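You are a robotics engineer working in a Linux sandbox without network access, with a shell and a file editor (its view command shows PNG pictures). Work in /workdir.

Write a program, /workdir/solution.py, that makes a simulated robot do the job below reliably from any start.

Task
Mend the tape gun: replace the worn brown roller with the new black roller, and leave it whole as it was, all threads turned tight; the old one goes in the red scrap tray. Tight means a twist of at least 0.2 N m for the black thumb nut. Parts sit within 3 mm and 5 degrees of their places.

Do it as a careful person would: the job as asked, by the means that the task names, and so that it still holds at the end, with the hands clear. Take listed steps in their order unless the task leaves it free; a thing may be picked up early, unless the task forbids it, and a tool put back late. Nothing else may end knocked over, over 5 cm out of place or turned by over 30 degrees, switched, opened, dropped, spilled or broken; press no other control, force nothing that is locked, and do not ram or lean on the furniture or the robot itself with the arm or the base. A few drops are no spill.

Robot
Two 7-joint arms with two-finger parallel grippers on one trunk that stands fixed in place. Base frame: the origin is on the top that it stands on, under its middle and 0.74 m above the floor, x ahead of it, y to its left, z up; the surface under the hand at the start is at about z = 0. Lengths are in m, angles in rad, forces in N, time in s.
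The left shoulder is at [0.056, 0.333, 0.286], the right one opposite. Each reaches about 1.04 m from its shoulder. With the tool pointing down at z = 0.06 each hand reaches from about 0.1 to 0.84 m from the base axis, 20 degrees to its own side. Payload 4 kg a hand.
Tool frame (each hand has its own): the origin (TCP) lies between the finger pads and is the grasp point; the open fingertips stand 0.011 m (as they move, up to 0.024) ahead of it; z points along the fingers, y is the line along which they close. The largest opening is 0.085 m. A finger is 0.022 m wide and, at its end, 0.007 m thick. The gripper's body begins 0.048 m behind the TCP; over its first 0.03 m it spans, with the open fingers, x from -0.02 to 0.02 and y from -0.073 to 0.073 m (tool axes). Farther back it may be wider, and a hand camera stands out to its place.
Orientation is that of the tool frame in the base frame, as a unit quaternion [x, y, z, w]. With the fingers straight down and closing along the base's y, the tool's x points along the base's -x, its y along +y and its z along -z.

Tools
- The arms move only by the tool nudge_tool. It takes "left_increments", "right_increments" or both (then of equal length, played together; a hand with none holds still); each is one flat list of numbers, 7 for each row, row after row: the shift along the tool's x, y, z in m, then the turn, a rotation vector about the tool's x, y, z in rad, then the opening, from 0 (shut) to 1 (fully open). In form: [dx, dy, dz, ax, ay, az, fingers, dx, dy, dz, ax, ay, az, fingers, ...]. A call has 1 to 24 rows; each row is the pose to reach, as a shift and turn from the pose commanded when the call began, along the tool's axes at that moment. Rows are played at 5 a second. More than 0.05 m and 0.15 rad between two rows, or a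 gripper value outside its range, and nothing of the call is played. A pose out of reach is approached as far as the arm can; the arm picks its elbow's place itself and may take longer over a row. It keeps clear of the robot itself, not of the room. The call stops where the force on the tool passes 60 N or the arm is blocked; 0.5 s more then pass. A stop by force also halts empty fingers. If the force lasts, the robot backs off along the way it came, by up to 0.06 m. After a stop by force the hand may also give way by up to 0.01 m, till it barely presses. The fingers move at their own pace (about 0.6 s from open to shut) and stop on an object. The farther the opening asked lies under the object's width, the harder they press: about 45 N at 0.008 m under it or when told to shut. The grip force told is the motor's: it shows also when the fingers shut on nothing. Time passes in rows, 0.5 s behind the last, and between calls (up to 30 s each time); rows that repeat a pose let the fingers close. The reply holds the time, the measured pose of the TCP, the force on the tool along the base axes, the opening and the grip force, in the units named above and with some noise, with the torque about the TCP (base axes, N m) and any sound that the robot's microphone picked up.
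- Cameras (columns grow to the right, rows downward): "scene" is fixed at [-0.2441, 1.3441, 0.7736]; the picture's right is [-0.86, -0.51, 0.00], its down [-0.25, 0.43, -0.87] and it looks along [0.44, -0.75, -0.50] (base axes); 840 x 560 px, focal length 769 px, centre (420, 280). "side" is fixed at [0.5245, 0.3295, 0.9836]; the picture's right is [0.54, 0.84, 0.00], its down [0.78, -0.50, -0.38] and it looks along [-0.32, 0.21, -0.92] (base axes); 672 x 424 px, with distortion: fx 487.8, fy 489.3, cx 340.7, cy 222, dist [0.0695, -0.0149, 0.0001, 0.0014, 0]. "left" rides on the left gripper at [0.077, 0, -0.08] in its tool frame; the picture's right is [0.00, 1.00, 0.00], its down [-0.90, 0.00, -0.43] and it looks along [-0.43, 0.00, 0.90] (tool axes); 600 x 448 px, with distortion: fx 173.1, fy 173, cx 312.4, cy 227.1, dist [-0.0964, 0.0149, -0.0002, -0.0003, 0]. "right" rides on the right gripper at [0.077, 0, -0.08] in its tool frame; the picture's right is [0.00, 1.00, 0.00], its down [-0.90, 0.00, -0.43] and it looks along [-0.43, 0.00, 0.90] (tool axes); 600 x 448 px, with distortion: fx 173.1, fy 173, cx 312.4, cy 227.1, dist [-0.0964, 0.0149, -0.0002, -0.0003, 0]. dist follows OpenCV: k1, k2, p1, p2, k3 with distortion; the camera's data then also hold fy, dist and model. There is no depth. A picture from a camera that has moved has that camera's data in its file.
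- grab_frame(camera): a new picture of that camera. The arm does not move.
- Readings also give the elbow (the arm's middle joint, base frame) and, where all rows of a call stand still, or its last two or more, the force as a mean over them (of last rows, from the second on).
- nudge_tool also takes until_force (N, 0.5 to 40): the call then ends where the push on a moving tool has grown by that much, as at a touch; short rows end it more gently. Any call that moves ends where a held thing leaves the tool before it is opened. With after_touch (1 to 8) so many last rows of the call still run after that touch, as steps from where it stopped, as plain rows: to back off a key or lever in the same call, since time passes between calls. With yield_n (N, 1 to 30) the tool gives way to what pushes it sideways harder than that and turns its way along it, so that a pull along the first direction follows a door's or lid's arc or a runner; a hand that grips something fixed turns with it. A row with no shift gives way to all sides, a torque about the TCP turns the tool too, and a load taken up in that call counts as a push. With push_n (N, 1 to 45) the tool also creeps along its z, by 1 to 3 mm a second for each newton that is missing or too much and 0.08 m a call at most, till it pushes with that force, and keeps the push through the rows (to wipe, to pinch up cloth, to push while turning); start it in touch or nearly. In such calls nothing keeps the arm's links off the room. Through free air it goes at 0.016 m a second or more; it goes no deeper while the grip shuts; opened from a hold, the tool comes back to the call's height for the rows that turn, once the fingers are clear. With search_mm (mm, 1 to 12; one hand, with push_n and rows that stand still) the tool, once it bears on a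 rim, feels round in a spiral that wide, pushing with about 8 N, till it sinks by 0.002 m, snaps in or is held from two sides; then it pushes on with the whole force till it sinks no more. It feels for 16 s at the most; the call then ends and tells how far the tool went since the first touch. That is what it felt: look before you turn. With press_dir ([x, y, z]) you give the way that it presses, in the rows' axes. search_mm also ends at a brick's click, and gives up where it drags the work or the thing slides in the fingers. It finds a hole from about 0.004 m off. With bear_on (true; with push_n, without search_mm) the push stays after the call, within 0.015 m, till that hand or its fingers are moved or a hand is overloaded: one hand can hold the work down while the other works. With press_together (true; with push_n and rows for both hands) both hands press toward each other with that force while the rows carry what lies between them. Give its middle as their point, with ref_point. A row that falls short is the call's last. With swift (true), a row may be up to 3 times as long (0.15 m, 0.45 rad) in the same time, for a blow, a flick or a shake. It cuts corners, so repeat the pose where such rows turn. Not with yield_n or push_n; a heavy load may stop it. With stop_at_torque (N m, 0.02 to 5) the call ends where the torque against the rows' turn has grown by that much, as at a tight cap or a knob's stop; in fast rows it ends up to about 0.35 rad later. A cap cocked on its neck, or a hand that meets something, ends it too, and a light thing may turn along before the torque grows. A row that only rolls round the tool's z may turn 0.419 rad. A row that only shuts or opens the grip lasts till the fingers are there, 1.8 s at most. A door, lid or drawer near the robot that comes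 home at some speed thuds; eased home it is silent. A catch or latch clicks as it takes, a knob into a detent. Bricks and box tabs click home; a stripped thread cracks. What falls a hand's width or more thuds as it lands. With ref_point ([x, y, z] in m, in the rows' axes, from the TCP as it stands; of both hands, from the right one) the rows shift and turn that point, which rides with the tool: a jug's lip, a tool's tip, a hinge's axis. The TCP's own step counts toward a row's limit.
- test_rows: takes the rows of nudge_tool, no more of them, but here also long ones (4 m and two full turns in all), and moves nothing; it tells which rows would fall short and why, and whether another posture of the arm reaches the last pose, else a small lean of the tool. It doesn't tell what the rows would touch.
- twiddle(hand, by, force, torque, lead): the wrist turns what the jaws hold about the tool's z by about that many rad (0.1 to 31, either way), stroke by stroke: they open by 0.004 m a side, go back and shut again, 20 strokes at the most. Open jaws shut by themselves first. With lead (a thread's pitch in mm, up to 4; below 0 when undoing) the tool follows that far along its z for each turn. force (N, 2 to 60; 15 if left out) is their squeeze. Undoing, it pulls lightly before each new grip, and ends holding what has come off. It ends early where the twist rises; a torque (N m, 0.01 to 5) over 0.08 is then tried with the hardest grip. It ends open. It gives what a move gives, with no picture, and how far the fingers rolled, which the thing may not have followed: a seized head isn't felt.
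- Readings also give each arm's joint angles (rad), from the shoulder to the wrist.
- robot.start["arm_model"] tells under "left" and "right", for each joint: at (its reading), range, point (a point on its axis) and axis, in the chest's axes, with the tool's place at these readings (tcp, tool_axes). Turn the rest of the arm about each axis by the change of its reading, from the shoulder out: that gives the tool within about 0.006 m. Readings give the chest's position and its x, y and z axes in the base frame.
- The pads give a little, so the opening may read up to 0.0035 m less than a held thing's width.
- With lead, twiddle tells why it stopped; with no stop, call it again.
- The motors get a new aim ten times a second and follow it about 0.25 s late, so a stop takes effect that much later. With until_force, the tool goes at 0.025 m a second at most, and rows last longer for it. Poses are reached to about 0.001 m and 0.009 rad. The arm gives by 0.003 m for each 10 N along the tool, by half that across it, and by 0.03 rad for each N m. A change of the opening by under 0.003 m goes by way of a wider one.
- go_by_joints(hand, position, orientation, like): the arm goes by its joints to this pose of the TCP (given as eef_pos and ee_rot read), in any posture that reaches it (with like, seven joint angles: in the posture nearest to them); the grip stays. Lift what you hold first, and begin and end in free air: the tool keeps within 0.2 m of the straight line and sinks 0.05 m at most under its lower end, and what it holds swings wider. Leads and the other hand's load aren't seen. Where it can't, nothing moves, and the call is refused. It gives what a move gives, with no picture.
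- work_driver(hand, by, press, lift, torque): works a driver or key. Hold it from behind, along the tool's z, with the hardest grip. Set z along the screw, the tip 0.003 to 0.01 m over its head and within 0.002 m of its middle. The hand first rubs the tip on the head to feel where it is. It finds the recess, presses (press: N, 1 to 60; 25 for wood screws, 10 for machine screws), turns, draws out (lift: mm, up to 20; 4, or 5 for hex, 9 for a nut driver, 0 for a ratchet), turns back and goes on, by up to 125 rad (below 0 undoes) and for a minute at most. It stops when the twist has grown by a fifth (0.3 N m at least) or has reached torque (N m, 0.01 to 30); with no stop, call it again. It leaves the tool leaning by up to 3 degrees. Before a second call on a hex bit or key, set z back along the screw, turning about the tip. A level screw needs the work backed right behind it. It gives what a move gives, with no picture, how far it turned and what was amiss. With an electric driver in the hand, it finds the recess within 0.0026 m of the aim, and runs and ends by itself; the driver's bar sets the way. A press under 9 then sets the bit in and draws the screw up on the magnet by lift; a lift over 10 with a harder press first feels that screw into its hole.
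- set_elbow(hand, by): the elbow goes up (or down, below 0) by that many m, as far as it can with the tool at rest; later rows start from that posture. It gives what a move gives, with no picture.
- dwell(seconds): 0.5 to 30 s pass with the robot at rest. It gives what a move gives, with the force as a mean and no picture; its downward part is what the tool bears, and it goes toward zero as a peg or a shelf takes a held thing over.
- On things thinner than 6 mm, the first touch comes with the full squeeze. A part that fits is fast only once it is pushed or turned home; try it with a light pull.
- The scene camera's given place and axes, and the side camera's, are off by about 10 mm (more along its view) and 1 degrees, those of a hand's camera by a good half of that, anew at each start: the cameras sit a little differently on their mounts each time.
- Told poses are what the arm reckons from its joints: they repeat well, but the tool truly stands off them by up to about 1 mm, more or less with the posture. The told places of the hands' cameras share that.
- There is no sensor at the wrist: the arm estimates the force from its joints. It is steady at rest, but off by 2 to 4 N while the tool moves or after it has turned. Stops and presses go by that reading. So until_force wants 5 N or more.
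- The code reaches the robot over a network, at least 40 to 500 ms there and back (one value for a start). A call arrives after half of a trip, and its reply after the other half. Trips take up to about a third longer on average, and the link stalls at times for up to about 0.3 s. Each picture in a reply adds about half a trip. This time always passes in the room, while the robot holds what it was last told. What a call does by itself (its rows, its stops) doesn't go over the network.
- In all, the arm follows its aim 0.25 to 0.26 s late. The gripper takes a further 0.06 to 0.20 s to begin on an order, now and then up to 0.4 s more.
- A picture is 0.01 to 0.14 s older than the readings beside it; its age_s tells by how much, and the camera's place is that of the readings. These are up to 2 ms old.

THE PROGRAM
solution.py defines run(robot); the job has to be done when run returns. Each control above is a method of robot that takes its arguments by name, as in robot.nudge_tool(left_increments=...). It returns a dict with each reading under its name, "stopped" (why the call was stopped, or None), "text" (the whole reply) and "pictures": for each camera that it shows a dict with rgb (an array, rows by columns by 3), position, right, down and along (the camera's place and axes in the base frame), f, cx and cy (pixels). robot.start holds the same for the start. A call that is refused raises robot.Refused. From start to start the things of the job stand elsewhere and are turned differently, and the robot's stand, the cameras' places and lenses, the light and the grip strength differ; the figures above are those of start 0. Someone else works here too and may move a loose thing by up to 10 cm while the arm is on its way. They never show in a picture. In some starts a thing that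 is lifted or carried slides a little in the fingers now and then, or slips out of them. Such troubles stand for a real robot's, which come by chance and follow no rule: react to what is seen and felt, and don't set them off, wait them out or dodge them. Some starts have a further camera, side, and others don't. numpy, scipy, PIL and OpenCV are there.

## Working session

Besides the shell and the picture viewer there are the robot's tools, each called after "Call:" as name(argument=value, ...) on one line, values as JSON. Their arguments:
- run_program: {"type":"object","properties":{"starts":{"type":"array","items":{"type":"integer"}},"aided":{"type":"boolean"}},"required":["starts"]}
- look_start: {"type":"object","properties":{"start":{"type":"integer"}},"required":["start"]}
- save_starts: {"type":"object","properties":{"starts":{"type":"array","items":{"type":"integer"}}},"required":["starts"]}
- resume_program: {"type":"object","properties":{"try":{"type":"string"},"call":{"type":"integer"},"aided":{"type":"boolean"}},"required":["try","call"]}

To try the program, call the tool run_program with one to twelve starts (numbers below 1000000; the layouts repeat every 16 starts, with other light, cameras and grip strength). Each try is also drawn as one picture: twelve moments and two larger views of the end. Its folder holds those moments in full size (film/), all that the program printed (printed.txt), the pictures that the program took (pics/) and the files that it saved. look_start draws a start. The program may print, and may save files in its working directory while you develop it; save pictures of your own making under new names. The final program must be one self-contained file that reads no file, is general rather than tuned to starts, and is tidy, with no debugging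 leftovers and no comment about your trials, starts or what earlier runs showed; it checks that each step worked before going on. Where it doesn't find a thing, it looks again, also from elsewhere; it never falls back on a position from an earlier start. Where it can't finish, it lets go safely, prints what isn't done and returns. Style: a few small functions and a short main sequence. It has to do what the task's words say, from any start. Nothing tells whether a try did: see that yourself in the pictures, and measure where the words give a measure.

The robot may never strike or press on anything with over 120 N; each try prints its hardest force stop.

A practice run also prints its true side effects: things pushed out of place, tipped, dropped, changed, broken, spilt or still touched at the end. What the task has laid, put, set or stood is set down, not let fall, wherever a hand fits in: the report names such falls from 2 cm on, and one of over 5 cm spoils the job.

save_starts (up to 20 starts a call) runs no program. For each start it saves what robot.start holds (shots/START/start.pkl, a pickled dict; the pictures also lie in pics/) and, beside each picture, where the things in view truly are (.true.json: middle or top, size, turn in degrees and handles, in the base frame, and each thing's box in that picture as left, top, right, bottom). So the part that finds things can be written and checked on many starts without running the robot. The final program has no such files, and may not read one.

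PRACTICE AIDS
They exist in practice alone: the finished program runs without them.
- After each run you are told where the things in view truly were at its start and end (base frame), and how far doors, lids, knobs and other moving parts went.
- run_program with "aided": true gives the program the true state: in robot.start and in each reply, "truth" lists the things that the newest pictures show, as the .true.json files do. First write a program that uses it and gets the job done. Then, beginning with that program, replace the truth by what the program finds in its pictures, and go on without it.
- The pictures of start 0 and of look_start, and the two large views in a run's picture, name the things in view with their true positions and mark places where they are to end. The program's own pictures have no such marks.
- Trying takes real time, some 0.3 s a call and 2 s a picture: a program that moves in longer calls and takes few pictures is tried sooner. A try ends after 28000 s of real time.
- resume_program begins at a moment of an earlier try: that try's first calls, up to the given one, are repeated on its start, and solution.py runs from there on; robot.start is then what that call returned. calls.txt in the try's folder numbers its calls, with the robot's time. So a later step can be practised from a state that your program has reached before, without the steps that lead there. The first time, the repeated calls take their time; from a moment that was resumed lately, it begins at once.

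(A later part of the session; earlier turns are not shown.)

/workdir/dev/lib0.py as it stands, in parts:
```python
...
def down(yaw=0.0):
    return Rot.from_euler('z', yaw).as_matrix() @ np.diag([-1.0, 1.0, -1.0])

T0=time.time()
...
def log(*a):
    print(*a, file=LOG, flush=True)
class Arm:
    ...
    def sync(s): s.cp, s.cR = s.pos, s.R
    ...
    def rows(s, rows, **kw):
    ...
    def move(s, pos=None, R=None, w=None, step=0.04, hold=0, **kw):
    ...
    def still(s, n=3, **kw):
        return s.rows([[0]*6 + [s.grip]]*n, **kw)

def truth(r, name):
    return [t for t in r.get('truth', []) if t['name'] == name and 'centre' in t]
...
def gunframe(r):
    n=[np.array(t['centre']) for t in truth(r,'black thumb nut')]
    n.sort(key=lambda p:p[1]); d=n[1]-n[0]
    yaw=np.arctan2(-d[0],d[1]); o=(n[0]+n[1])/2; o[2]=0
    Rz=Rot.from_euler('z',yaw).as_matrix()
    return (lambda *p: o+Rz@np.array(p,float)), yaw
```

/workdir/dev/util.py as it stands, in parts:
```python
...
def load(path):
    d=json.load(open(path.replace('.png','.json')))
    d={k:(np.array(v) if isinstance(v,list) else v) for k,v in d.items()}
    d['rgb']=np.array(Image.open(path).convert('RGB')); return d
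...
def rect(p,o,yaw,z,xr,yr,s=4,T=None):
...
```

```bash
cd /workdir
mkdir -p src; cat > src/a_geometry.py <<'EOF'
import itertools

import cv2
import numpy as np
from scipy import ndimage
from scipy.optimize import least_squares
from scipy.spatial.transform import Rotation

MM, DEG = 0.001, np.pi / 180


# ---------------------------------------------------------------- poses (4 x 4 matrices)

def pose(x=0.0, y=0.0, z=0.0, rx=0.0, ry=0.0, rz=0.0):
    T = np.eye(4)
    T[:3, 3] = x, y, z
    T[:3, :3] = cv2.Rodrigues(np.array([rx, ry, rz], float))[0]
    return T


def parts_of(T):
    """The shift and the rotation vector of a pose."""
    return np.r_[T[:3, 3], Rotation.from_matrix(T[:3, :3]).as_rotvec()]


def apply(T, points):
    return np.asarray(points) @ T[:3, :3].T + T[:3, 3]


def yaw_of(T):
    return np.arctan2(-T[0, 1], T[1, 1])


def wrap(angle):
    return (angle + np.pi) % (2 * np.pi) - np.pi


inv, norm = np.linalg.inv, np.linalg.norm


# ---------------------------------------------------------------- shapes

class Prism:
    """A convex prism of one colour: an anticlockwise outline between two heights, in mm."""

    def __init__(self, outline, low, high, colour=None):
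        xy = np.array(outline, float) * MM
        n = len(xy)
        i, j = np.arange(n), (np.arange(n) + 1) % n
        out = (xy[j] - xy) @ [[0, -1], [1, 0]]
        out /= norm(out, axis=1)[:, None]
        self.colour = colour
        self.corners = np.r_[np.c_[xy, [low * MM] * n], np.c_[xy, [high * MM] * n]]
        self.normals = np.r_[np.c_[out, np.zeros(n)], [[0, 0, -1], [0, 0, 1]]]
        self.offsets = np.r_[(out * xy).sum(1), -low * MM, high * MM]
        # Each edge: its two corners, then the faces to its left and right.
        self.edges = np.r_[np.c_[i, j, i, [n] * n], np.c_[i + n, j + n, [n + 1] * n, i],
                           np.c_[j, j + n, i, j]]

    def silhouette(self, eye):
        """Points along the outline as seen from eye, and the outward directions there."""
        facing = self.normals @ eye > self.offsets
        edges = self.edges[facing[self.edges[:, 2]] != facing[self.edges[:, 3]]]
        a, b = self.corners[edges[:, 0]], self.corners[edges[:, 1]]
        out = np.cross(b - a, eye - a) * np.where(facing[edges[:, 2]], 1, -1)[:, None]
        counts = np.ceil(norm(b - a, axis=1) / (2.5 * MM)).astype(int)
        k = np.repeat(np.arange(len(edges)), counts)
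        along = np.concatenate([(np.arange(c) + 0.5) / c for c in counts])[:, None]
        return a[k] + (b - a)[k] * along, (out / norm(out, axis=1)[:, None])[k]

    def crossing(self, eye, points, margin=0.0):
        """Where each ray from eye through a point enters (the point is at 1); inf if it misses."""
        room = self.offsets + margin * (self.normals[:, 2] == 0) - self.normals @ eye
        rate = (points - eye) @ self.normals.T + 1e-12
        enter = np.where(rate < 0, room / rate, 0).max(1)
        leave = np.where(rate > 0, room / rate, np.inf).min(1)
        return np.where(enter < leave, enter, np.inf)


def disc(x, y, radius, sides=24):
    angles = np.arange(sides) * 2 * np.pi / sides
    return np.c_[np.cos(angles), np.sin(angles)] * radius / np.cos(np.pi / sides) + [x, y]


def box(x0, x1, y0, y1):
    return [(x0, y0), (x1, y0), (x1, y1), (x0, y1)]


EOF
cat > dev/vis0.py <<'EOF'
CONTRAST = {'orange': (1, -1, 0), 'blue': (-0.5, -0.5, 1), 'black': (-0.5, -0.5, 0), 'white': (0.3, 0.3, 0.4), 'red': (1,-1,0)}

class View:
    def __init__(self, picture, mount=np.eye(4), blinds=()):
        self.picture, self.blinds = picture, list(blinds)
        self.rgb = cv2.GaussianBlur(picture['rgb'].astype(np.float32), (0, 0), 0.6)
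        self.told = np.eye(4)
        self.told[:3] = np.transpose([picture[k] for k in ('right', 'down', 'along', 'position')])
        self.pose = self.told @ mount

    def pixels(self, points):
        p = self.picture
        k1, k2, p1, p2, k3 = p.get('dist', np.zeros(5))
        c = apply(inv(self.pose), points)
        x, y = np.moveaxis(c[..., :2] / np.maximum(c[..., 2:], 1e-3), -1, 0)
        r = x * x + y * y
        gain = 1 + r * (k1 + r * (k2 + r * k3))
        u = x * gain + 2 * p1 * x * y + p2 * (r + 2 * x * x)
        v = y * gain + 2 * p2 * x * y + p1 * (r + 2 * y * y)
        return np.stack([p['f'] * u + p['cx'], p.get('fy', p['f']) * v + p['cy']], -1)

def sample(image, uv):
    uv = np.clip(uv, -9, 9999).astype(np.float32)
    return cv2.remap(image, uv[..., 0], uv[..., 1], cv2.INTER_CUBIC, borderMode=cv2.BORDER_REPLICATE)

def visible_outline(view, shape, T, around=()):
    eye = view.pose[:3, 3]
    found = []
    for k,prism in enumerate(shape):
        if prism.colour not in CONTRAST: continue
        points, out = prism.silhouette(apply(inv(T), eye))
        keep = np.ones(len(points), bool)
        for others, U in [(shape, T), *around, *view.blinds]:
            e, p = apply(inv(U), eye), apply(inv(U) @ T, points)
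            for other in others:
                if other is prism and U is T: continue
                t = other.crossing(e, p, 1.5*MM)
                keep &= t > (1e9 if other.colour == prism.colour and not getattr(prism,'decal',0) else 0.995)
        found.append((points[keep], out[keep], np.tile(CONTRAST[prism.colour], (keep.sum(), 1)), np.full(keep.sum(),k)))
    return [np.concatenate(c) for c in zip(*found)]

def match_edges(view, shape, T, reach, around=()):
    points, out, contrast, k = visible_outline(view, shape, T, around)
    uv = view.pixels(apply(T, points))
    normal = view.pixels(apply(T, points + out * 0.1 * MM)) - uv
    tang = view.pixels(apply(T, points + np.cross(out, points-apply(inv(T),view.pose[:3,3])) * 1 * MM)) - uv
    n2 = tang @ [[0,-1],[1,0]]; normal = n2*np.sign((n2*normal).sum(1))[:,None]
    normal /= norm(normal, axis=1)[:, None]
    steps = np.arange(-reach - 1, reach + 1.01, 0.125)
    level = (sample(view.rgb, uv[:, None] + normal[:, None] * steps[:, None]) * contrast[:, None]).sum(2)
    fall = level[:, :-16] - level[:, 16:]
    best = fall.argmax(1)
    good = (fall.max(1) > 15) & (best > 0) & (best < fall.shape[1] - 1)
    hit = uv + normal * steps[best + 8, None]
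    return points[good], normal[good], hit[good], k[good], len(points)

def hand_blinds(tool, width):
    h = width / MM / 2
    tip = 25 - 13*(h/42.5)**2.5
    fingers = [Prism(box(-12, 12, s0, s1), z0, z1) for a, b, z0, z1 in ((h-0.5, h+9, -16, tip), (h+4, h+24, -20, tip-18)) for s0, s1 in ((a, b), (-b, -a))]
    return [(fingers + [Prism(box(-22, 22, -75, 75), -70, tip-38)], tool)]
CAM = np.eye(4); CAM[:3] = np.transpose([[0,1,0],[-0.9020,0,-0.4317],[-0.4317,0,0.9020],[0.0774,0,-0.0797]])
EOF
cat > dev/fitgeo.py <<'EOF'
import sys,glob,pickle; sys.path.insert(0,'dev')
from util import *
exec(open('src/a_geometry.py').read()); exec(open('dev/vis0.py').read())
P=dict(x0=-48,y0=17.5,y0b=-17.5,x1=-14,y1=57,x1b=-14,y1b=-58,x2=100,y2=74,x2b=98,y2b=-50,x3=160,y3=42,y3b=-17,hx=98,hy=12.3,hr=36.5,hz=55,pr=7.5,pz=56,tr=52,nr=13,cm=0.)
def shapes(p):
    g=type('o',(),p)
    hub=Prism(disc(g.hx,g.hy,g.hr,48),g.hz-0.1,g.hz,'orange'); hub.decal=1
    gun=[Prism([(g.x0,g.y0),(g.x0,g.y0b),(g.x1b,g.y1b),(g.x2b,g.y2b),(g.x3,g.y3b),(g.x3,g.y3),(g.x2,g.y2),(g.x1,g.y1)],0,4,'orange'),
      Prism(disc(g.hx,g.hy,g.tr),4,52,'tan'),hub,Prism(disc(g.hx,g.hy,g.pr),g.pz-2,g.pz,'black'),
      Prism([(42,-50),(54,-132),(87,-127),(75,-45)],0,34,'dark')]
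    cover=[Prism(box(-40-g.cm,18+g.cm,-56-g.cm,56+g.cm),55,59,'orange'),Prism(box(-4,4,-20,20),59,71,'x')]
    nuts=[Prism(disc(0,y,g.nr),59,72,'black') for y in (-42,42)]
    guard=[Prism(disc(0,y,8.5),4,55,'x') for y in (-42,42)]+[Prism([(-41,61),(-6,45),(-5,47),(-40,64)],4,55,'x'),Prism(disc(-26,-2,14),4,50,'x')]
    return gun+cover+nuts+guard
GP=np.load('dev/gunposes.npy')
S=[]
for d in sorted(glob.glob('runs/009_*')):
    i=int(d.split('start')[1]); views=[]
    for f in sorted(glob.glob(d+'/pics/*.png')):
        if '/000_' in f: continue
        v=View(load(f)); v.blinds=hand_blinds(v.told@inv(CAM),0.036 if views else 0.085); views.append(v)
    S.append(dict(i=i,views=views,T=pose(GP[i,0],GP[i,1],rz=GP[i,2]),T0=pose(GP[i,0],GP[i,1],rz=GP[i,2]),m=np.zeros(6)))
def calib(s,shape,reaches):
    for reach in reaches:
        M=[match_edges(v,shape,s['T'],reach) for v in s['views']]
        def res(x):
            out=[]; T=s['T']@pose(x[6],x[7],rz=x[8])
            for v,(p,n,h,k,_) in zip(s['views'],M):
                v.pose=v.told@pose(*x[:6]); out.append(((v.pixels(apply(T,p))-h)*n).sum(1))
            return np.concatenate(out)
        r=least_squares(res,np.r_[s['m'],0,0,0],loss='cauchy',f_scale=max(0.3,reach/6),x_scale=0.005); res(r.x)
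        s['m']=r.x[:6]; s['T']=s['T']@pose(r.x[6],r.x[7],rz=r.x[8])
    return r.fun
def draw(v,shape,T,sc=3,crop=(170,90,470,330),around=(),reach=2):
    im=cv2.resize(v.picture['rgb'],None,fx=sc,fy=sc,interpolation=cv2.INTER_CUBIC)
    p=visible_outline(v,shape,T,around)[0]
    for u in v.pixels(apply(T,p)): cv2.circle(im,tuple(np.clip((u+0.5)*sc,-9,9999).astype(int)),1,(0,255,0),-1)
    for u in match_edges(v,shape,T,reach,around)[2]: cv2.circle(im,tuple(np.clip((u+0.5)*sc,-9,9999).astype(int)),0,(255,255,255),-1)
    return im[crop[1]*sc:crop[3]*sc,crop[0]*sc:crop[2]*sc]
if __name__=='__main__':
    sh=shapes(P)
    for s in S:
        f=calib(s,sh,(12,8,4,2,2)); print(s['i'],(s['m']*[1e3,1e3,1e3,57,57,57]).round(2),(parts_of(inv(s['T0'])@s['T'])*[1e3,1e3,1e3,57,57,57]).round(2),np.median(abs(f)).round(2),len(f))
    Image.fromarray(np.vstack([np.hstack([draw(S[a]['views'][b],sh,S[a]['T']) for a,b in r]) for r in (((0,2),(2,4)),((4,6),(7,7)))])).save('v/a.png')
    o=[]
    for a,b in ((2,6),(4,7)):
        s=S[a]; o.append(rect(s['views'][b].picture,s['T'][:3,3],yaw_of(s['T']),0.004,(-70,170),(-150,90),T=pose(*s['m'])))
    Image.fromarray(np.hstack(o)).save('v/b.png')
EOF
time python3 dev/fitgeo.py
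```

```text
0 [-3.06 -1.75 -4.24  0.62  0.44  0.21] [ 1.42 -0.93  0.    0.    0.    0.31] 0.52 2065
1 [-2.58  3.03  1.09 -0.44 -0.41 -0.36] [ 1.7  -0.9   0.    0.    0.    0.65] 0.45 1923
12 [ 1.44 -0.51 12.65 -0.86 -0.31  0.78] [ 0.36  0.66  0.    0.    0.   -0.04] 0.39 1925
2 [-0.85  1.38  6.72 -0.15  0.16  0.12] [ 0.61 -1.26  0.    0.    0.    0.25] 0.42 1967
4 [-1.21  0.33  0.41 -0.69 -0.05 -0.27] [ 1.89 -0.24  0.    0.    0.    0.69] 0.47 1964
5 [ 1.05  8.33 -4.98 -0.41  0.19  0.48] [ 1.66 -1.05  0.    0.    0.    0.88] 0.48 1973
8 [-4.13  1.43  6.53 -0.7   0.15 -0.31] [-0.35 -0.96  0.    0.    0.    0.91] 0.46 1967
9 [ 1.96 -4.22  9.46 -0.54  0.1   0.31] [-0.41 -0.23  0.    0.    0.    0.32] 0.35 1927
real	0m10.510s
user	0m15.964s
sys	0m0.599s
```

View /workdir/v/a.png

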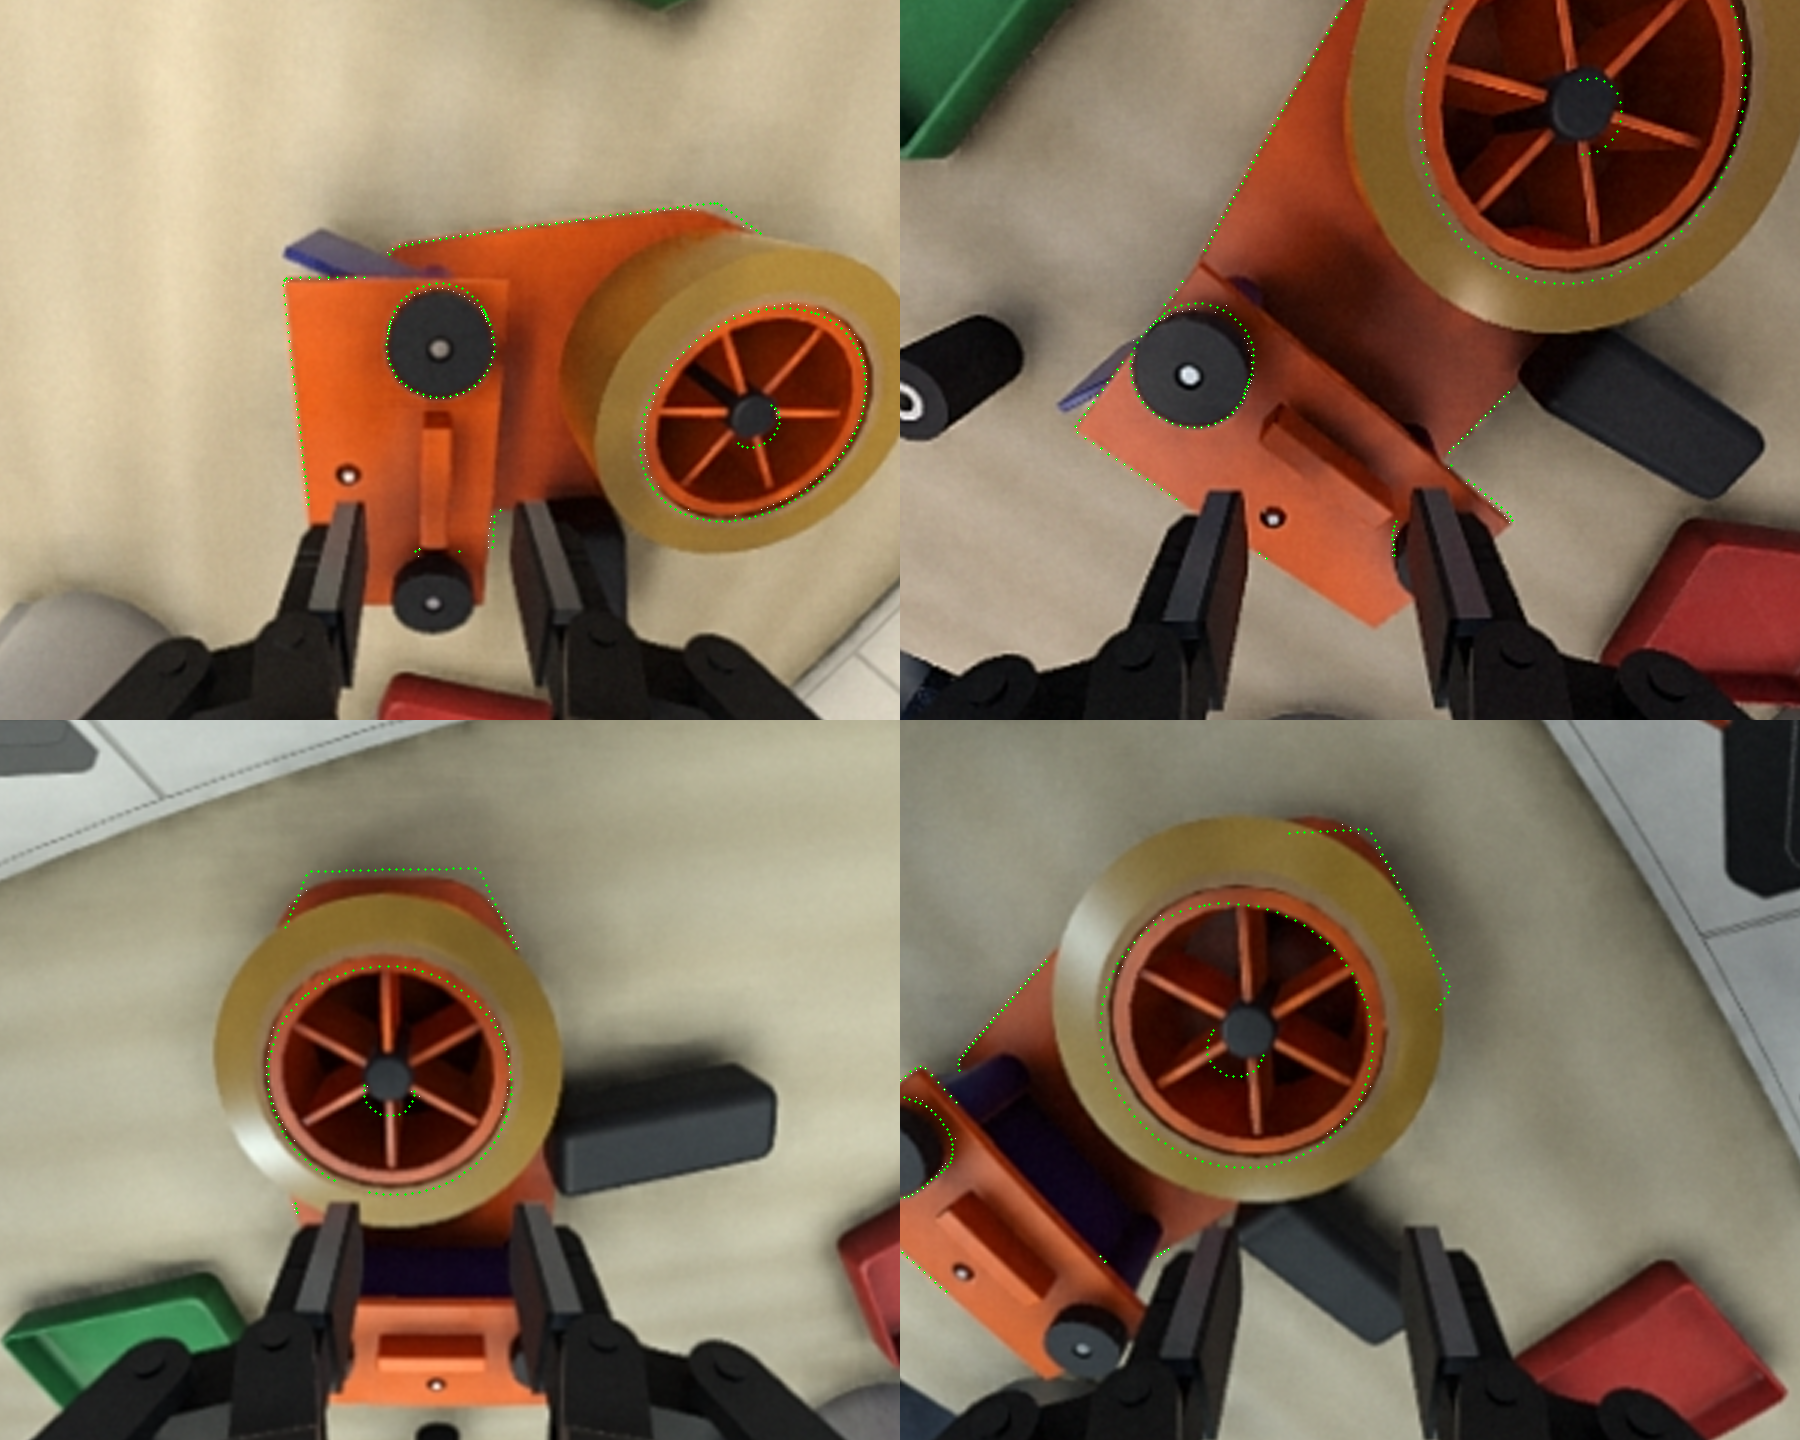

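```bash
cd /workdir; cat > dev/fitgeo2.py <<'EOF'
import sys; sys.path.insert(0,'dev')
from fitgeo import *
P=dict(x0=-48,y0=17.5,y0b=-17.5,x1=-14,y1=57,x1b=-14,y1b=-58,x2=100,y2=74,x2b=98,y2b=-50,x3=160,y3=42,y3b=-17,hx=100,hy=13,hr=36.5,hz=52,nr=13,cm=0.,cut=4.,cx=0.,cy=0.,nz=72.,cz=59., pz=4.)
def cutc(o,c):
    o=np.array(o,float); out=[]
    for i in range(len(o)):
        for j in (i-1,(i+1)%len(o)):
            d=o[j]-o[i]; out.append(o[i]+d/norm(d)*c)
    return out
def shapes(p,bare=False):
    g=type('o',(),p)
    hub=Prism(disc(g.hx,g.hy,g.hr,48),g.hz-0.1,g.hz,'orange'); hub.decal=1
    gun=[Prism(cutc([(g.x0,g.y0),(g.x0,g.y0b),(g.x1b,g.y1b),(g.x2b,g.y2b),(g.x3,g.y3b),(g.x3,g.y3),(g.x2,g.y2),(g.x1,g.y1)],g.cut),0,g.pz,'orange'),
      Prism(disc(g.hx,g.hy,53.5),4,g.hz-0.2,'tan'),hub,
      Prism([(42,-50),(54,-132),(87,-127),(75,-45)],0,34,'dark')]
    if bare: return gun+[Prism(disc(0,y,5),4,71,'x') for y in (-42,42)]+[Prism(disc(-26,-2,14),4,50,'x')]
    cover=[Prism(np.array(box(-40-g.cm,18+g.cm,-56-g.cm,56+g.cm))+[g.cx,g.cy],55,g.cz,'orange'),Prism(box(-4,4,-20,20),59,71,'x')]
    nuts=[Prism(disc(0,y,g.nr),59,g.nz,'black') for y in (-42,42)]
    guard=[Prism(disc(0,y,8.5),4,55,'x') for y in (-42,42)]+[Prism([(-41,61),(-6,45),(-5,47),(-40,64)],4,55,'x'),Prism(disc(-26,-2,14),4,50,'x')]
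    return gun+cover+nuts+guard
keys=list(P)
for it in range(6):
    sh=shapes(P); d=[shapes({**P,k:P[k]+0.1}) for k in keys]
    H=np.zeros((len(keys),)*2); b=np.zeros(len(keys)); allr={}
    for s in S:
        calib(s,sh,(12,6,3) if it==0 else (2,))
        Js=[];rs=[];Ks=[]
        for v in s['views']:
            p,n,h,k,_=match_edges(v,sh,s['T'],3 if it<2 else 1.5)
            A=np.zeros(len(p),int);B=A.copy();F=np.zeros(len(p))
            for kk in set(k):
                m=k==kk; e=sh[kk].edges; a_,b_=sh[kk].corners[e[:,0]],sh[kk].corners[e[:,1]]
                t=np.clip(((p[m][:,None]-a_)*(b_-a_)).sum(2)/((b_-a_)**2).sum(1),0,1); j=norm(a_+(b_-a_)*t[...,None]-p[m][:,None],axis=2).argmin(1)
                A[m],B[m],F[m]=e[j,0],e[j,1],t[np.arange(len(j)),j]
            def pts(shape):
                o=np.zeros_like(p)
                for kk in set(k):
                    m=k==kk; c=shape[kk].corners; o[m]=c[A[m]]+(c[B[m]]-c[A[m]])*F[m,None]
                return o
            f=lambda q,T=s['T']:((v.pixels(apply(T,q))-h)*n).sum(1)
            r=f(p); Js.append(np.stack([(f(pts(x))-r)/0.1 for x in d],1)); rs.append(r); K=[]
            for kk in set(k): allr.setdefault(int(kk),[]).extend(r[k==kk])
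            for i in range(9):
                x=np.zeros(9); x[i]=1e-4; v.pose=v.told@pose(*(s['m']+x[:6])); K.append((f(p,s['T']@pose(x[6],x[7],rz=x[8]))-r)/1e-4)
            v.pose=v.told@pose(*s['m']); Ks.append(np.stack(K,1))
        J,r,K=np.vstack(Js),np.concatenate(rs),np.vstack(Ks); w=1/np.sqrt(1+(r/(1 if it<2 else 0.4))**2); J,r,K=J*w[:,None],r*w,K*w[:,None]
        J=J-K@np.linalg.lstsq(K,J,rcond=None)[0]; H+=J.T@J; b-=J.T@r
    dx=np.linalg.solve(H+np.diag([1e6 if k in('cz','pz') else 0.1 for k in keys]),b)
    for k,x in zip(keys,dx): P[k]+=x
print({k:round(float(v),2) for k,v in P.items()}); print({k:(len(v),np.median(np.abs(v)).round(2)) for k,v in allr.items()})
sh=shapes(P)
for s in S:
    f=calib(s,sh,(2,)); print(s['i'],(s['m']*[1e3,1e3,1e3,57,57,57]).round(2),(parts_of(inv(s['T0'])@s['T'])*[1e3,1e3,1e3,57,57,57]).round(2)[[0,1,5]],np.median(abs(f)).round(2),len(f))
Image.fromarray(np.vstack([np.hstack([draw(S[a]['views'][b],sh,S[a]['T']) for a,b in r]) for r in (((0,3),(2,4)),((4,6),(7,7)))])).save('v/a.png')
EOF
time python3 dev/fitgeo2.py
```

```text
{'x0': -48.05, 'y0': 16.95, 'y0b': -21.56, 'x1': -17.68, 'y1': 57.32, 'x1b': -10.84, 'y1b': -57.31, 'x2': 94.62, 'y2': 74.32, 'x2b': 116.88, 'y2b': -48.36, 'x3': 159.77, 'y3': 44.69, 'y3b': -12.89, 'hx': 102.11, 'hy': 14.18, 'hr': 37.08, 'hz': 50.62, 'nr': 12.88, 'cm': -0.16, 'cut': 6.06, 'cx': -0.01, 'cy': 0.1, 'nz': 71.8, 'cz': 59.0, 'pz': 4.0}
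{0: (3464, np.float64(0.13)), 2: (6676, np.float64(0.25)), 4: (3286, np.float64(0.13)), 6: (1578, np.float64(0.25)), 7: (3110, np.float64(0.25))}
0 [-3.91 -3.34 -5.22  0.48  0.46  0.  ] [-0.01 -0.07 -0.35] 0.22 2374
1 [-3.32  2.44  0.26 -0.44 -0.33 -0.51] [ 0.62 -0.49  0.13] 0.23 2259
12 [ 0.78 -0.27 12.36 -0.72 -0.18  0.63] [-0.26  0.57 -0.25] 0.17 2305
2 [-1.5   0.72  5.96 -0.16  0.19 -0.03] [-0.55 -0.8  -0.24] 0.21 2311
4 [-2.   -0.71 -0.47 -0.73 -0.01 -0.5 ] [0.54 0.4  0.19] 0.14 2298
5 [ 0.12  7.4  -5.96 -0.46  0.23  0.31] [-0.06 -0.33  0.  ] 0.15 2226
8 [-4.91  0.62  5.76 -0.7   0.14 -0.41] [-1.63 -0.32  0.33] 0.22 2296
9 [ 1.54 -4.08  9.37 -0.44  0.19  0.21] [-0.79 -0.42  0.09] 0.14 2349
real	0m15.808s
user	0m27.883s
sys	0m0.251s
```

```bash
cd /workdir; cat > dev/e9.py <<'EOF'
def run(robot):
    G,yaw=gunframe(robot.start); o=G(0,0,0)
    var={0.106:0,-0.076:1,0.123:2}[min((0.106,-0.076,0.123),key=lambda v:abs(v-o[1]))]
    A=Arm(robot,'right'); B=Arm(robot,'left')
    if var==1: B.move([0.45,0.35,0.38]); A.r=B.r
    def st(tag):
        r=A.r; n=sorted(truth(r,'black thumb nut'),key=lambda t:t['centre'][1])
        extra=[l[:110] for l in r['text'].split('\n') if not l.startswith(('left','right_','right joints','chest','t:'))]
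        log(tag,r['t'],'z',A.pos[2],'yaw',round(np.degrees(np.arctan2(-A.R[1,0], -A.R[0,0])),1),'F',A.force,'Tz',r['right_wrist_torque'][2],'w',A.width,r['right_gripper_force'],'gun',truth(r,'orange tape gun')[0]['yaw'],'nuts',[t['yaw'] for t in n],extra or '')
    def roll(deg,n=1,hold=0,**kw):
        A.rows([[0,0,0,0,0,np.radians(deg)*k/n,A.grip] for k in list(range(1,n+1))+[n]*hold],**kw)
    y=-0.042 if var==1 else 0.042
    A.move(G(0,y,0.2),down(yaw-np.radians(112.5)),w=0.034); A.move(G(0,y,0.1)); A.move(G(0,y,0.086),step=0.005,until_force=6); A.still(); st('open')
    A.fingers(0.02); st('grip')
    for k in range(5): roll(-0.5,hold=2); st('undo')
    roll(-40,8); st('undone')
    if var<2:
        roll(36,8,2); st('back')
        for k in range(10): roll(1.2,hold=2); st('tight')
        A.fingers(0.032); A.still(); st('open'); A.fingers(0.0); st('hard')
        A.move(A.cp-[0,0,0.005],step=0.002,hold=2); st('press')
        for k in range(8): roll(0.7,hold=2); st('tight')
        A.fingers(0.032); A.still(); st('open')
    else:
        A.fingers(0.0); st('hard')
        roll(60,24,push_n=15,stop_at_torque=0.35); st('pt'); A.still(); st('rest')
        A.fingers(0.032); A.still(); st('open')
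        A.r=robot.twiddle(hand='right',by=0.2,lead=1.0,torque=0.35); A.sync(); st('twiddle')
        A.fingers(0.0); st('hard')
        roll(20,24,push_n=35); st('max'); A.still(); st('rest')
        A.fingers(0.032); A.still(); st('open')
    A.move(G(0,y,0.15))
EOF
cat dev/lib0.py dev/e9.py > solution.py
```

```text
(no output)
```

Call:
run_program(starts=[13,4,11], aided=true)

```text
start 13: the program crashed; ended at 37 s after 26 calls; force stops 0; side effects: gun nut is still touched; picture: runs/010_start13/film.png
truly, at the start (base frame, m): orange tape gun middle [0.285, 0.073, 0.036], turned -4.0 degrees; new black roller middle [0.323, 0.405, 0.023], turned -39.0 degrees; blue guard middle [0.216, 0.114, 0.029], turned -4.0 degrees; orange side cover middle [0.22, 0.107, 0.063], turned -4.0 degrees; black thumb nut middle [0.234, 0.148, 0.065], turned -4.0 degrees; black thumb nut middle [0.228, 0.064, 0.065], turned -4.0 degrees; worn brown roller middle [0.205, 0.106, 0.027], turned -4.0 degrees; red scrap tray top [0.291, -0.146, 0.004], turned -109.0 degrees; tape gun leaflet middle [0.563, 0.02, 0.133], turned -88.0 degrees; red scrap tray middle [0.291, -0.146, 0.011], turned -109.0 degrees; green spares tray middle [0.249, 0.274, 0.011], turned -87.0 degrees
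truly, at the end (base frame, m): orange tape gun middle [0.284, 0.073, 0.036], turned -4.0 degrees; new black roller middle [0.323, 0.405, 0.023], turned -39.0 degrees; blue guard middle [0.215, 0.114, 0.029], turned -4.0 degrees; orange side cover middle [0.22, 0.107, 0.063], turned -4.0 degrees; black thumb nut middle [0.234, 0.148, 0.065], turned -10.0 degrees; black thumb nut middle [0.228, 0.065, 0.065], turned -4.0 degrees; worn brown roller middle [0.205, 0.106, 0.027], turned -4.0 degrees; red scrap tray top [0.291, -0.146, 0.004], turned -109.0 degrees; green spares tray middle [0.249, 0.274, 0.011], turned -87.0 degrees; red scrap tray middle [0.291, -0.146, 0.011], turned -109.0 degrees; tape gun leaflet middle [0.563, 0.02, 0.133], turned -88.0 degrees
Traceback (most recent call last):
  File "solution.py", line 81, in run
    A.move(A.cp-[0,0,0.005],step=0.002,hold=2); st('press')
    ~~~~~~^^^^^^^^^^^^^^^^^^^^^^^^^^^^^^^^^^^^
  File "solution.py", line 43, in move
    s.rows(rows, **kw)
    ~~~~~~^^^^^^^^^^^^
  File "solution.py", line 32, in rows
    s.show('SHORT'); log(s.r['text']); s.sync(); raise RuntimeError('short')
                                                 ^^^^^^^^^^^^^^^^^^^^^^^^^^^
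RuntimeError: short

start 4: the program crashed; ended at 6 s after 2 calls; force stops 0; side effects: none; picture: runs/010_start4/film.png
truly, at the start (base frame, m): orange tape gun middle [0.315, -0.115, 0.036], turned -10.0 degrees; new black roller middle [0.115, -0.055, 0.023], turned 86.0 degrees; blue guard middle [0.25, -0.067, 0.029], turned -10.0 degrees; orange side cover middle [0.254, -0.075, 0.063], turned -10.0 degrees; black thumb nut middle [0.272, -0.035, 0.065], turned -10.0 degrees; black thumb nut middle [0.257, -0.118, 0.065], turned -10.0 degrees; worn brown roller middle [0.239, -0.074, 0.027], turned -10.0 degrees; red scrap tray top [0.218, -0.354, 0.004], turned -63.0 degrees; tape gun leaflet middle [0.563, -0.115, 0.133], turned -86.0 degrees; thermal printer middle [0.31, -0.675, 0.068], turned -90.0 degrees; red scrap tray middle [0.218, -0.354, 0.011], turned -63.0 degrees
truly, at the end (base frame, m): orange tape gun middle [0.315, -0.115, 0.036], turned -10.0 degrees; new black roller middle [0.115, -0.055, 0.023], turned 86.0 degrees; blue guard middle [0.25, -0.067, 0.029], turned -10.0 degrees; orange side cover middle [0.254, -0.075, 0.063], turned -10.0 degrees; black thumb nut middle [0.272, -0.035, 0.065], turned -10.0 degrees; black thumb nut middle [0.257, -0.118, 0.065], turned -10.0 degrees; worn brown roller middle [0.239, -0.074, 0.027], turned -10.0 degrees; red scrap tray top [0.218, -0.354, 0.004], turned -63.0 degrees; red scrap tray middle [0.218, -0.354, 0.011], turned -63.0 degrees; tape gun leaflet middle [0.563, -0.115, 0.133], turned -86.0 degrees; green spares tray middle [0.21, 0.092, 0.011], turned -83.0 degrees
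Traceback (most recent call last):
  File "solution.py", line 73, in run
    A.move(G(0,y,0.2),down(yaw-np.radians(112.5)),w=0.034); A.move(G(0,y,0.1)); A.move(G(0,y,0.086),step=0.005,until_force=6); A.still(); st('open')
    ~~~~~~^^^^^^^^^^^^^^^^^^^^^^^^^^^^^^^^^^^^^^^^^^^^^^^^
  File "solution.py", line 43, in move
    s.rows(rows, **kw)
    ~~~~~~^^^^^^^^^^^^
  File "solution.py", line 32, in rows
    s.show('SHORT'); log(s.r['text']); s.sync(); raise RuntimeError('short')
                                                 ^^^^^^^^^^^^^^^^^^^^^^^^^^^
RuntimeError: short

start 11: the program crashed; ended at 45 s after 23 calls; force stops 0; side effects: none; picture: runs/010_start11/film.png
truly, at the start (base frame, m): orange tape gun middle [0.269, 0.093, 0.036], turned -1.0 degrees; new black roller middle [0.189, 0.244, 0.023], turned -141.0 degrees; blue guard middle [0.197, 0.129, 0.029], turned -1.0 degrees; orange side cover middle [0.202, 0.123, 0.063], turned -1.0 degrees; black thumb nut middle [0.213, 0.165, 0.065], turned -1.0 degrees; black thumb nut middle [0.212, 0.081, 0.065], turned -1.0 degrees; worn brown roller middle [0.187, 0.121, 0.027], turned -1.0 degrees; red scrap tray top [0.288, -0.147, 0.004], turned -58.0 degrees; red scrap tray middle [0.288, -0.147, 0.011], turned -58.0 degrees; tape gun leaflet middle [0.591, 0.179, 0.133], turned -79.0 degrees; green spares tray middle [0.307, 0.296, 0.011], turned -98.0 degrees
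truly, at the end (base frame, m): orange tape gun middle [0.239, 0.081, 0.036], turned -20.0 degrees; new black roller middle [0.189, 0.244, 0.023], turned -141.0 degrees; blue guard middle [0.184, 0.14, 0.029], turned -20.0 degrees; orange side cover middle [0.187, 0.132, 0.063], turned -20.0 degrees; black thumb nut middle [0.211, 0.168, 0.065], turned -43.0 degrees; black thumb nut middle [0.182, 0.089, 0.065], turned -20.0 degrees; red scrap tray top [0.288, -0.147, 0.004], turned -58.0 degrees; green spares tray middle [0.307, 0.296, 0.011], turned -98.0 degrees; red scrap tray middle [0.288, -0.147, 0.011], turned -58.0 degrees; tape gun leaflet middle [0.591, 0.179, 0.133], turned -79.0 degrees
Traceback (most recent call last):
  File "solution.py", line 92, in run
    A.move(G(0,y,0.15))
    ~~~~~~^^^^^^^^^^^^^
  File "solution.py", line 43, in move
    s.rows(rows, **kw)
    ~~~~~~^^^^^^^^^^^^
  File "solution.py", line 32, in rows
    s.show('SHORT'); log(s.r['text']); s.sync(); raise RuntimeError('short')
                                                 ^^^^^^^^^^^^^^^^^^^^^^^^^^^
RuntimeError: short
```

```bash
cd /workdir; for d in runs/010*; do echo == $d; cat $d/log.txt; done
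```

```text
== runs/010_start11
open 7.3 z 0.0866 yaw -113.1 F [0.3 2.5 2.6] Tz -0.05 w 0.0345 0.1 gun -1.0 nuts [-1.0, -1.0] 
grip 8.3 z 0.0866 yaw -113.1 F [0.5 3.  2.1] Tz -0.09 w 0.024 15.9 gun 0.0 nuts [0.0, 0.0] 
undo 9.5 z 0.0866 yaw -112.7 F [0.1 2.5 2.1] Tz -0.02 w 0.024 16.2 gun 0.0 nuts [0.0, 0.0] 
undo 10.7 z 0.0866 yaw -112.2 F [0.3 2.8 2.1] Tz -0.1 w 0.024 15.9 gun 0.0 nuts [0.0, 0.0] 
undo 11.9 z 0.0866 yaw -111.8 F [0.6 2.2 1.9] Tz -0.16 w 0.024 15.9 gun 0.0 nuts [0.0, 1.0] 
undo 13.1 z 0.0866 yaw -111.3 F [0.2 2.4 1.4] Tz -0.21 w 0.024 16.0 gun 0.0 nuts [0.0, 1.0] 
undo 14.3 z 0.0866 yaw -110.9 F [0.4 2.1 1.2] Tz -0.21 w 0.024 15.8 gun 0.0 nuts [0.0, 2.0] 
undone 16.6 z 0.0867 yaw -70.8 F [-1.3  0.8  1.8] Tz -0.06 w 0.024 16.0 gun 0.0 nuts [0.0, 42.0] 
hard 17.6 z 0.0867 yaw -70.8 F [-1.1  1.   1.6] Tz -0.05 w 0.024 38.8 gun 0.0 nuts [0.0, 42.0] 
pt 23.0 z 0.0866 yaw -130.5 F [ 0.9 -1.9 14.5] Tz -0.02 w 0.024 39.8 gun -1.0 nuts [-1.0, -17.0] 
rest 24.2 z 0.0866 yaw -130.6 F [ 0.4 -2.  13.8] Tz -0.07 w 0.024 39.6 gun -1.0 nuts [-1.0, -18.0] 
open 27.2 z 0.0866 yaw -130.6 F [ 0.2 -0.1  1.8] Tz -0.06 w 0.0321 0.1 gun -1.0 nuts [-1.0, -18.0] 
twiddle 33.1 z 0.0865 yaw -142.2 F [-3.7 -0.5  3.4] Tz -0.29 w 0.0372 0.0 gun -11.0 nuts [-11.0, -29.0] ['fingers rolled: 0.209', 'strokes: 1']
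hard 34.1 z 0.0866 yaw -142.2 F [-3.1 -0.9  3.5] Tz -0.28 w 0.024 40.8 gun -11.0 nuts [-11.0, -29.0] 
max 39.5 z 0.0828 yaw -160.8 F [-1.5 -3.  36.1] Tz 0.6 w 0.0243 41.1 gun -21.0 nuts [-21.0, -44.0] 
rest 40.7 z 0.0828 yaw -161.0 F [-1.5 -1.9 35.8] Tz 0.41 w 0.0243 41.0 gun -21.0 nuts [-21.0, -44.0] 
open 43.7 z 0.0829 yaw -161.0 F [-0.2  1.7  1.5] Tz -0.14 w 0.0321 0.1 gun -21.0 nuts [-21.0, -45.0] 
SHORT t 44.9 rt 93 p [0.2117, 0.1601, 0.1294] e [ -1.3  -4.9 -20.6] [ 0.1  0.2 -1.4] yaw -162.2 F [-0.8, -0.8, 2.7] Tz -0.12 w 0.0321 g 0.1 j7 -0.855 
t: 44.9
left_eef_pos: [0.4728, 0.412, 0.3297]
left_ee_rot: [0.0, 1.0, 0.001, 0.001]
left_contact_force: [0.3, 1.0, -0.5]
left_wrist_torque: [-0.18, 0.09, 0.02]
left_width: 0.0852
left_gripper_force: 0.0
left_joint angles: [0.572, 0.4, 1.147, 1.499, -0.365, 1.475, -2.562]
left_elbow: [0.2071, 0.2462, 0.6709]
right_eef_pos: [0.2117, 0.1601, 0.1294]
right_ee_rot: [0.988, 0.155, 0.001, -0.001]
right_contact_force: [-0.8, -0.8, 2.7]
right_wrist_torque: [0.08, -0.19, -0.12]
right_width: 0.0321
right_gripper_force: 0.1
right_joint angles: [1.37, 0.653, 0.168, 1.538, -0.124, 0.958, -0.855]
right_elbow: [0.1161, -0.08, 0.619]
right joints allow a turn about the tool's z of: [2.618, -4.887]
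chest position: [-0.0, 0.0002, 0.2857]
chest axes: [[1.0, 0.0, 0.0], [0.0, 1.0, 0.0], [0.0, 0.0, 1.0]]
== runs/010_start13
open 7.5 z 0.0859 yaw -116.6 F [2.3 0.4 0.8] Tz -0.03 w 0.034 0.0 gun -4.0 nuts [-4.0, -4.0] 
grip 8.5 z 0.0858 yaw -116.6 F [ 2.7 -1.   0.5] Tz -0.04 w 0.0239 16.8 gun -4.0 nuts [-4.0, -4.0] 
undo 9.7 z 0.0858 yaw -116.2 F [ 1.4 -1.3  1.5] Tz -0.05 w 0.0239 16.6 gun -4.0 nuts [-4.0, -4.0] 
undo 10.9 z 0.0858 yaw -115.7 F [1.8 0.  2. ] Tz -0.03 w 0.0239 16.7 gun -4.0 nuts [-4.0, -4.0] 
undo 12.2 z 0.0858 yaw -115.3 F [1.4 0.9 1.5] Tz 0.03 w 0.0239 17.1 gun -4.0 nuts [-4.0, -3.0] 
undo 13.4 z 0.0858 yaw -114.7 F [2.5 0.8 1.3] Tz -0.01 w 0.0239 17.0 gun -4.0 nuts [-4.0, -3.0] 
undo 14.6 z 0.0858 yaw -114.3 F [ 4.1 -1.4 -1.2] Tz -0.07 w 0.0239 16.6 gun -4.0 nuts [-4.0, -2.0] 
undone 16.9 z 0.0859 yaw -74.2 F [1.4 1.1 0.9] Tz -0.07 w 0.0239 17.1 gun -4.0 nuts [-4.0, 38.0] 
back 19.5 z 0.0858 yaw -110.0 F [-0.4  0.5  0.4] Tz -0.21 w 0.0239 16.8 gun -4.0 nuts [-4.0, 2.0] 
tight 20.8 z 0.0858 yaw -111.2 F [ 2.  -1.8  0.4] Tz -0.16 w 0.0239 16.4 gun -4.0 nuts [-4.0, 1.0] 
tight 22.0 z 0.0857 yaw -112.4 F [ 0.3 -0.1  0.9] Tz -0.12 w 0.0239 17.1 gun -4.0 nuts [-4.0, 0.0] 
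tight 23.2 z 0.0857 yaw -113.4 F [ 0.8 -0.1  0.2] Tz -0.08 w 0.0239 16.6 gun -4.0 nuts [-4.0, -1.0] 
tight 24.5 z 0.0857 yaw -114.9 F [2.3 1.5 0.8] Tz -0.02 w 0.0239 17.0 gun -4.0 nuts [-4.0, -3.0] 
tight 25.7 z 0.0857 yaw -115.9 F [2.3 1.  0.6] Tz -0.08 w 0.0239 16.7 gun -4.0 nuts [-4.0, -4.0] 
tight 26.9 z 0.0857 yaw -117.0 F [3.4 0.9 1.7] Tz -0.06 w 0.0239 17.3 gun -4.0 nuts [-4.0, -5.0] 
tight 28.2 z 0.0857 yaw -118.5 F [2.6 0.4 3. ] Tz -0.02 w 0.0239 16.6 gun -4.0 nuts [-4.0, -6.0] 
tight 29.4 z 0.0857 yaw -119.5 F [ 1.3 -0.3  1.3] Tz -0.01 w 0.0239 17.1 gun -4.0 nuts [-4.0, -7.0] 
tight 30.6 z 0.0857 yaw -120.8 F [-0.2  0.   2.1] Tz 0.07 w 0.0239 17.2 gun -4.0 nuts [-4.0, -8.0] 
tight 31.9 z 0.0858 yaw -121.9 F [ 0.7 -0.3  1.9] Tz 0.11 w 0.0239 16.7 gun -4.0 nuts [-4.0, -10.0] 
open 34.6 z 0.0858 yaw -121.9 F [ 1.3 -2.1  3. ] Tz -0.13 w 0.0324 0.0 gun -4.0 nuts [-4.0, -10.0] 
hard 35.6 z 0.0859 yaw -121.9 F [ 1.5 -1.9  2. ] Tz -0.12 w 0.0239 42.9 gun -4.0 nuts [-4.0, -10.0] 
SHORT t 37.2 rt 70 p [0.2343, 0.1476, 0.0859] e [ 0.3 -0.3  4.9] [-0.2  0.1  0.1] yaw -122.0 F [0.7, -4.3, 11.3] Tz -0.13 w 0.0239 g 43.3 j7 -0.272 
t: 37.2
left_eef_pos: [0.4405, 0.4049, 0.2615]
left_ee_rot: [0.0, 1.0, 0.0, 0.001]
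left_contact_force: [-0.4, -0.5, 0.3]
left_mean force: [-0.48, -0.48, 0.13]
left_wrist_torque: [0.14, 0.04, -0.04]
left_width: 0.0851
left_gripper_force: 0.0
left_joint angles: [0.75, 0.501, 1.41, 1.768, -0.511, 1.319, -2.367]
left_elbow: [0.2191, 0.1959, 0.652]
right_eef_pos: [0.2343, 0.1476, 0.0859]
right_ee_rot: [0.875, 0.485, -0.002, 0.001]
right_contact_force: [0.7, -4.3, 11.3]
right_mean force: [0.74, -4.67, 11.03]
right_wrist_torque: [0.12, 0.29, -0.13]
right_width: 0.0239
right_gripper_force: 43.3
right_joint angles: [1.159, 0.717, -0.096, 1.583, 0.082, 0.85, -0.272]
right_elbow: [0.1751, -0.0789, 0.6031]
right joints allow a turn about the tool's z of: [3.491, -4.014]
chest position: [0.0001, -0.0001, 0.2858]
chest axes: [[1.0, 0.0, 0.0001], [0.0, 1.0, 0.0], [-0.0001, 0.0, 1.0]]
== runs/010_start4
SHORT t 6.1 rt 7 p [0.3285, -0.2582, 0.2589] e [  71.5 -140.4   58.9] [-0.3 -0.  50.7] yaw -72.0 F [6.7, -1.7, -2.6] Tz -0.05 w 0.0346 g 0.0 j7 -3.065 
t: 6.1
left_eef_pos: [0.4498, 0.35, 0.3803]
left_ee_rot: [0.0, 1.0, -0.001, -0.001]
left_contact_force: [-0.1, 0.1, 0.7]
left_wrist_torque: [-0.05, -0.03, -0.02]
left_width: 0.0851
left_gripper_force: 0.1
left_joint angles: [-0.524, 0.232, -0.613, 1.403, 0.131, 1.55, 3.061]
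left_elbow: [0.138, 0.3819, 0.6959]
right_eef_pos: [0.3285, -0.2582, 0.2589]
right_ee_rot: [0.588, 0.809, -0.001, 0.002]
right_contact_force: [6.7, -1.7, -2.6]
right_wrist_torque: [0.6, 0.95, -0.05]
right_width: 0.0346
right_gripper_force: 0.0
right_joint angles: [1.093, 1.22, 2.424, 2.059, -0.773, 2.049, -3.065]
right_elbow: [0.2569, 0.015, 0.4262]
right hand out of reach, approached as far as the arm can: row 10 (row 10: joint 6, 7 at its end (1 is at the shoulder); short by 0.016 m and 0.087 rad)
right joints allow a turn about the tool's z of: [0.0, -6.283]
chest position: [0.0001, -0.0, 0.2858]
chest axes: [[1.0, 0.0, 0.0], [0.0, 1.0, 0.0], [0.0, 0.0, 1.0]]
```

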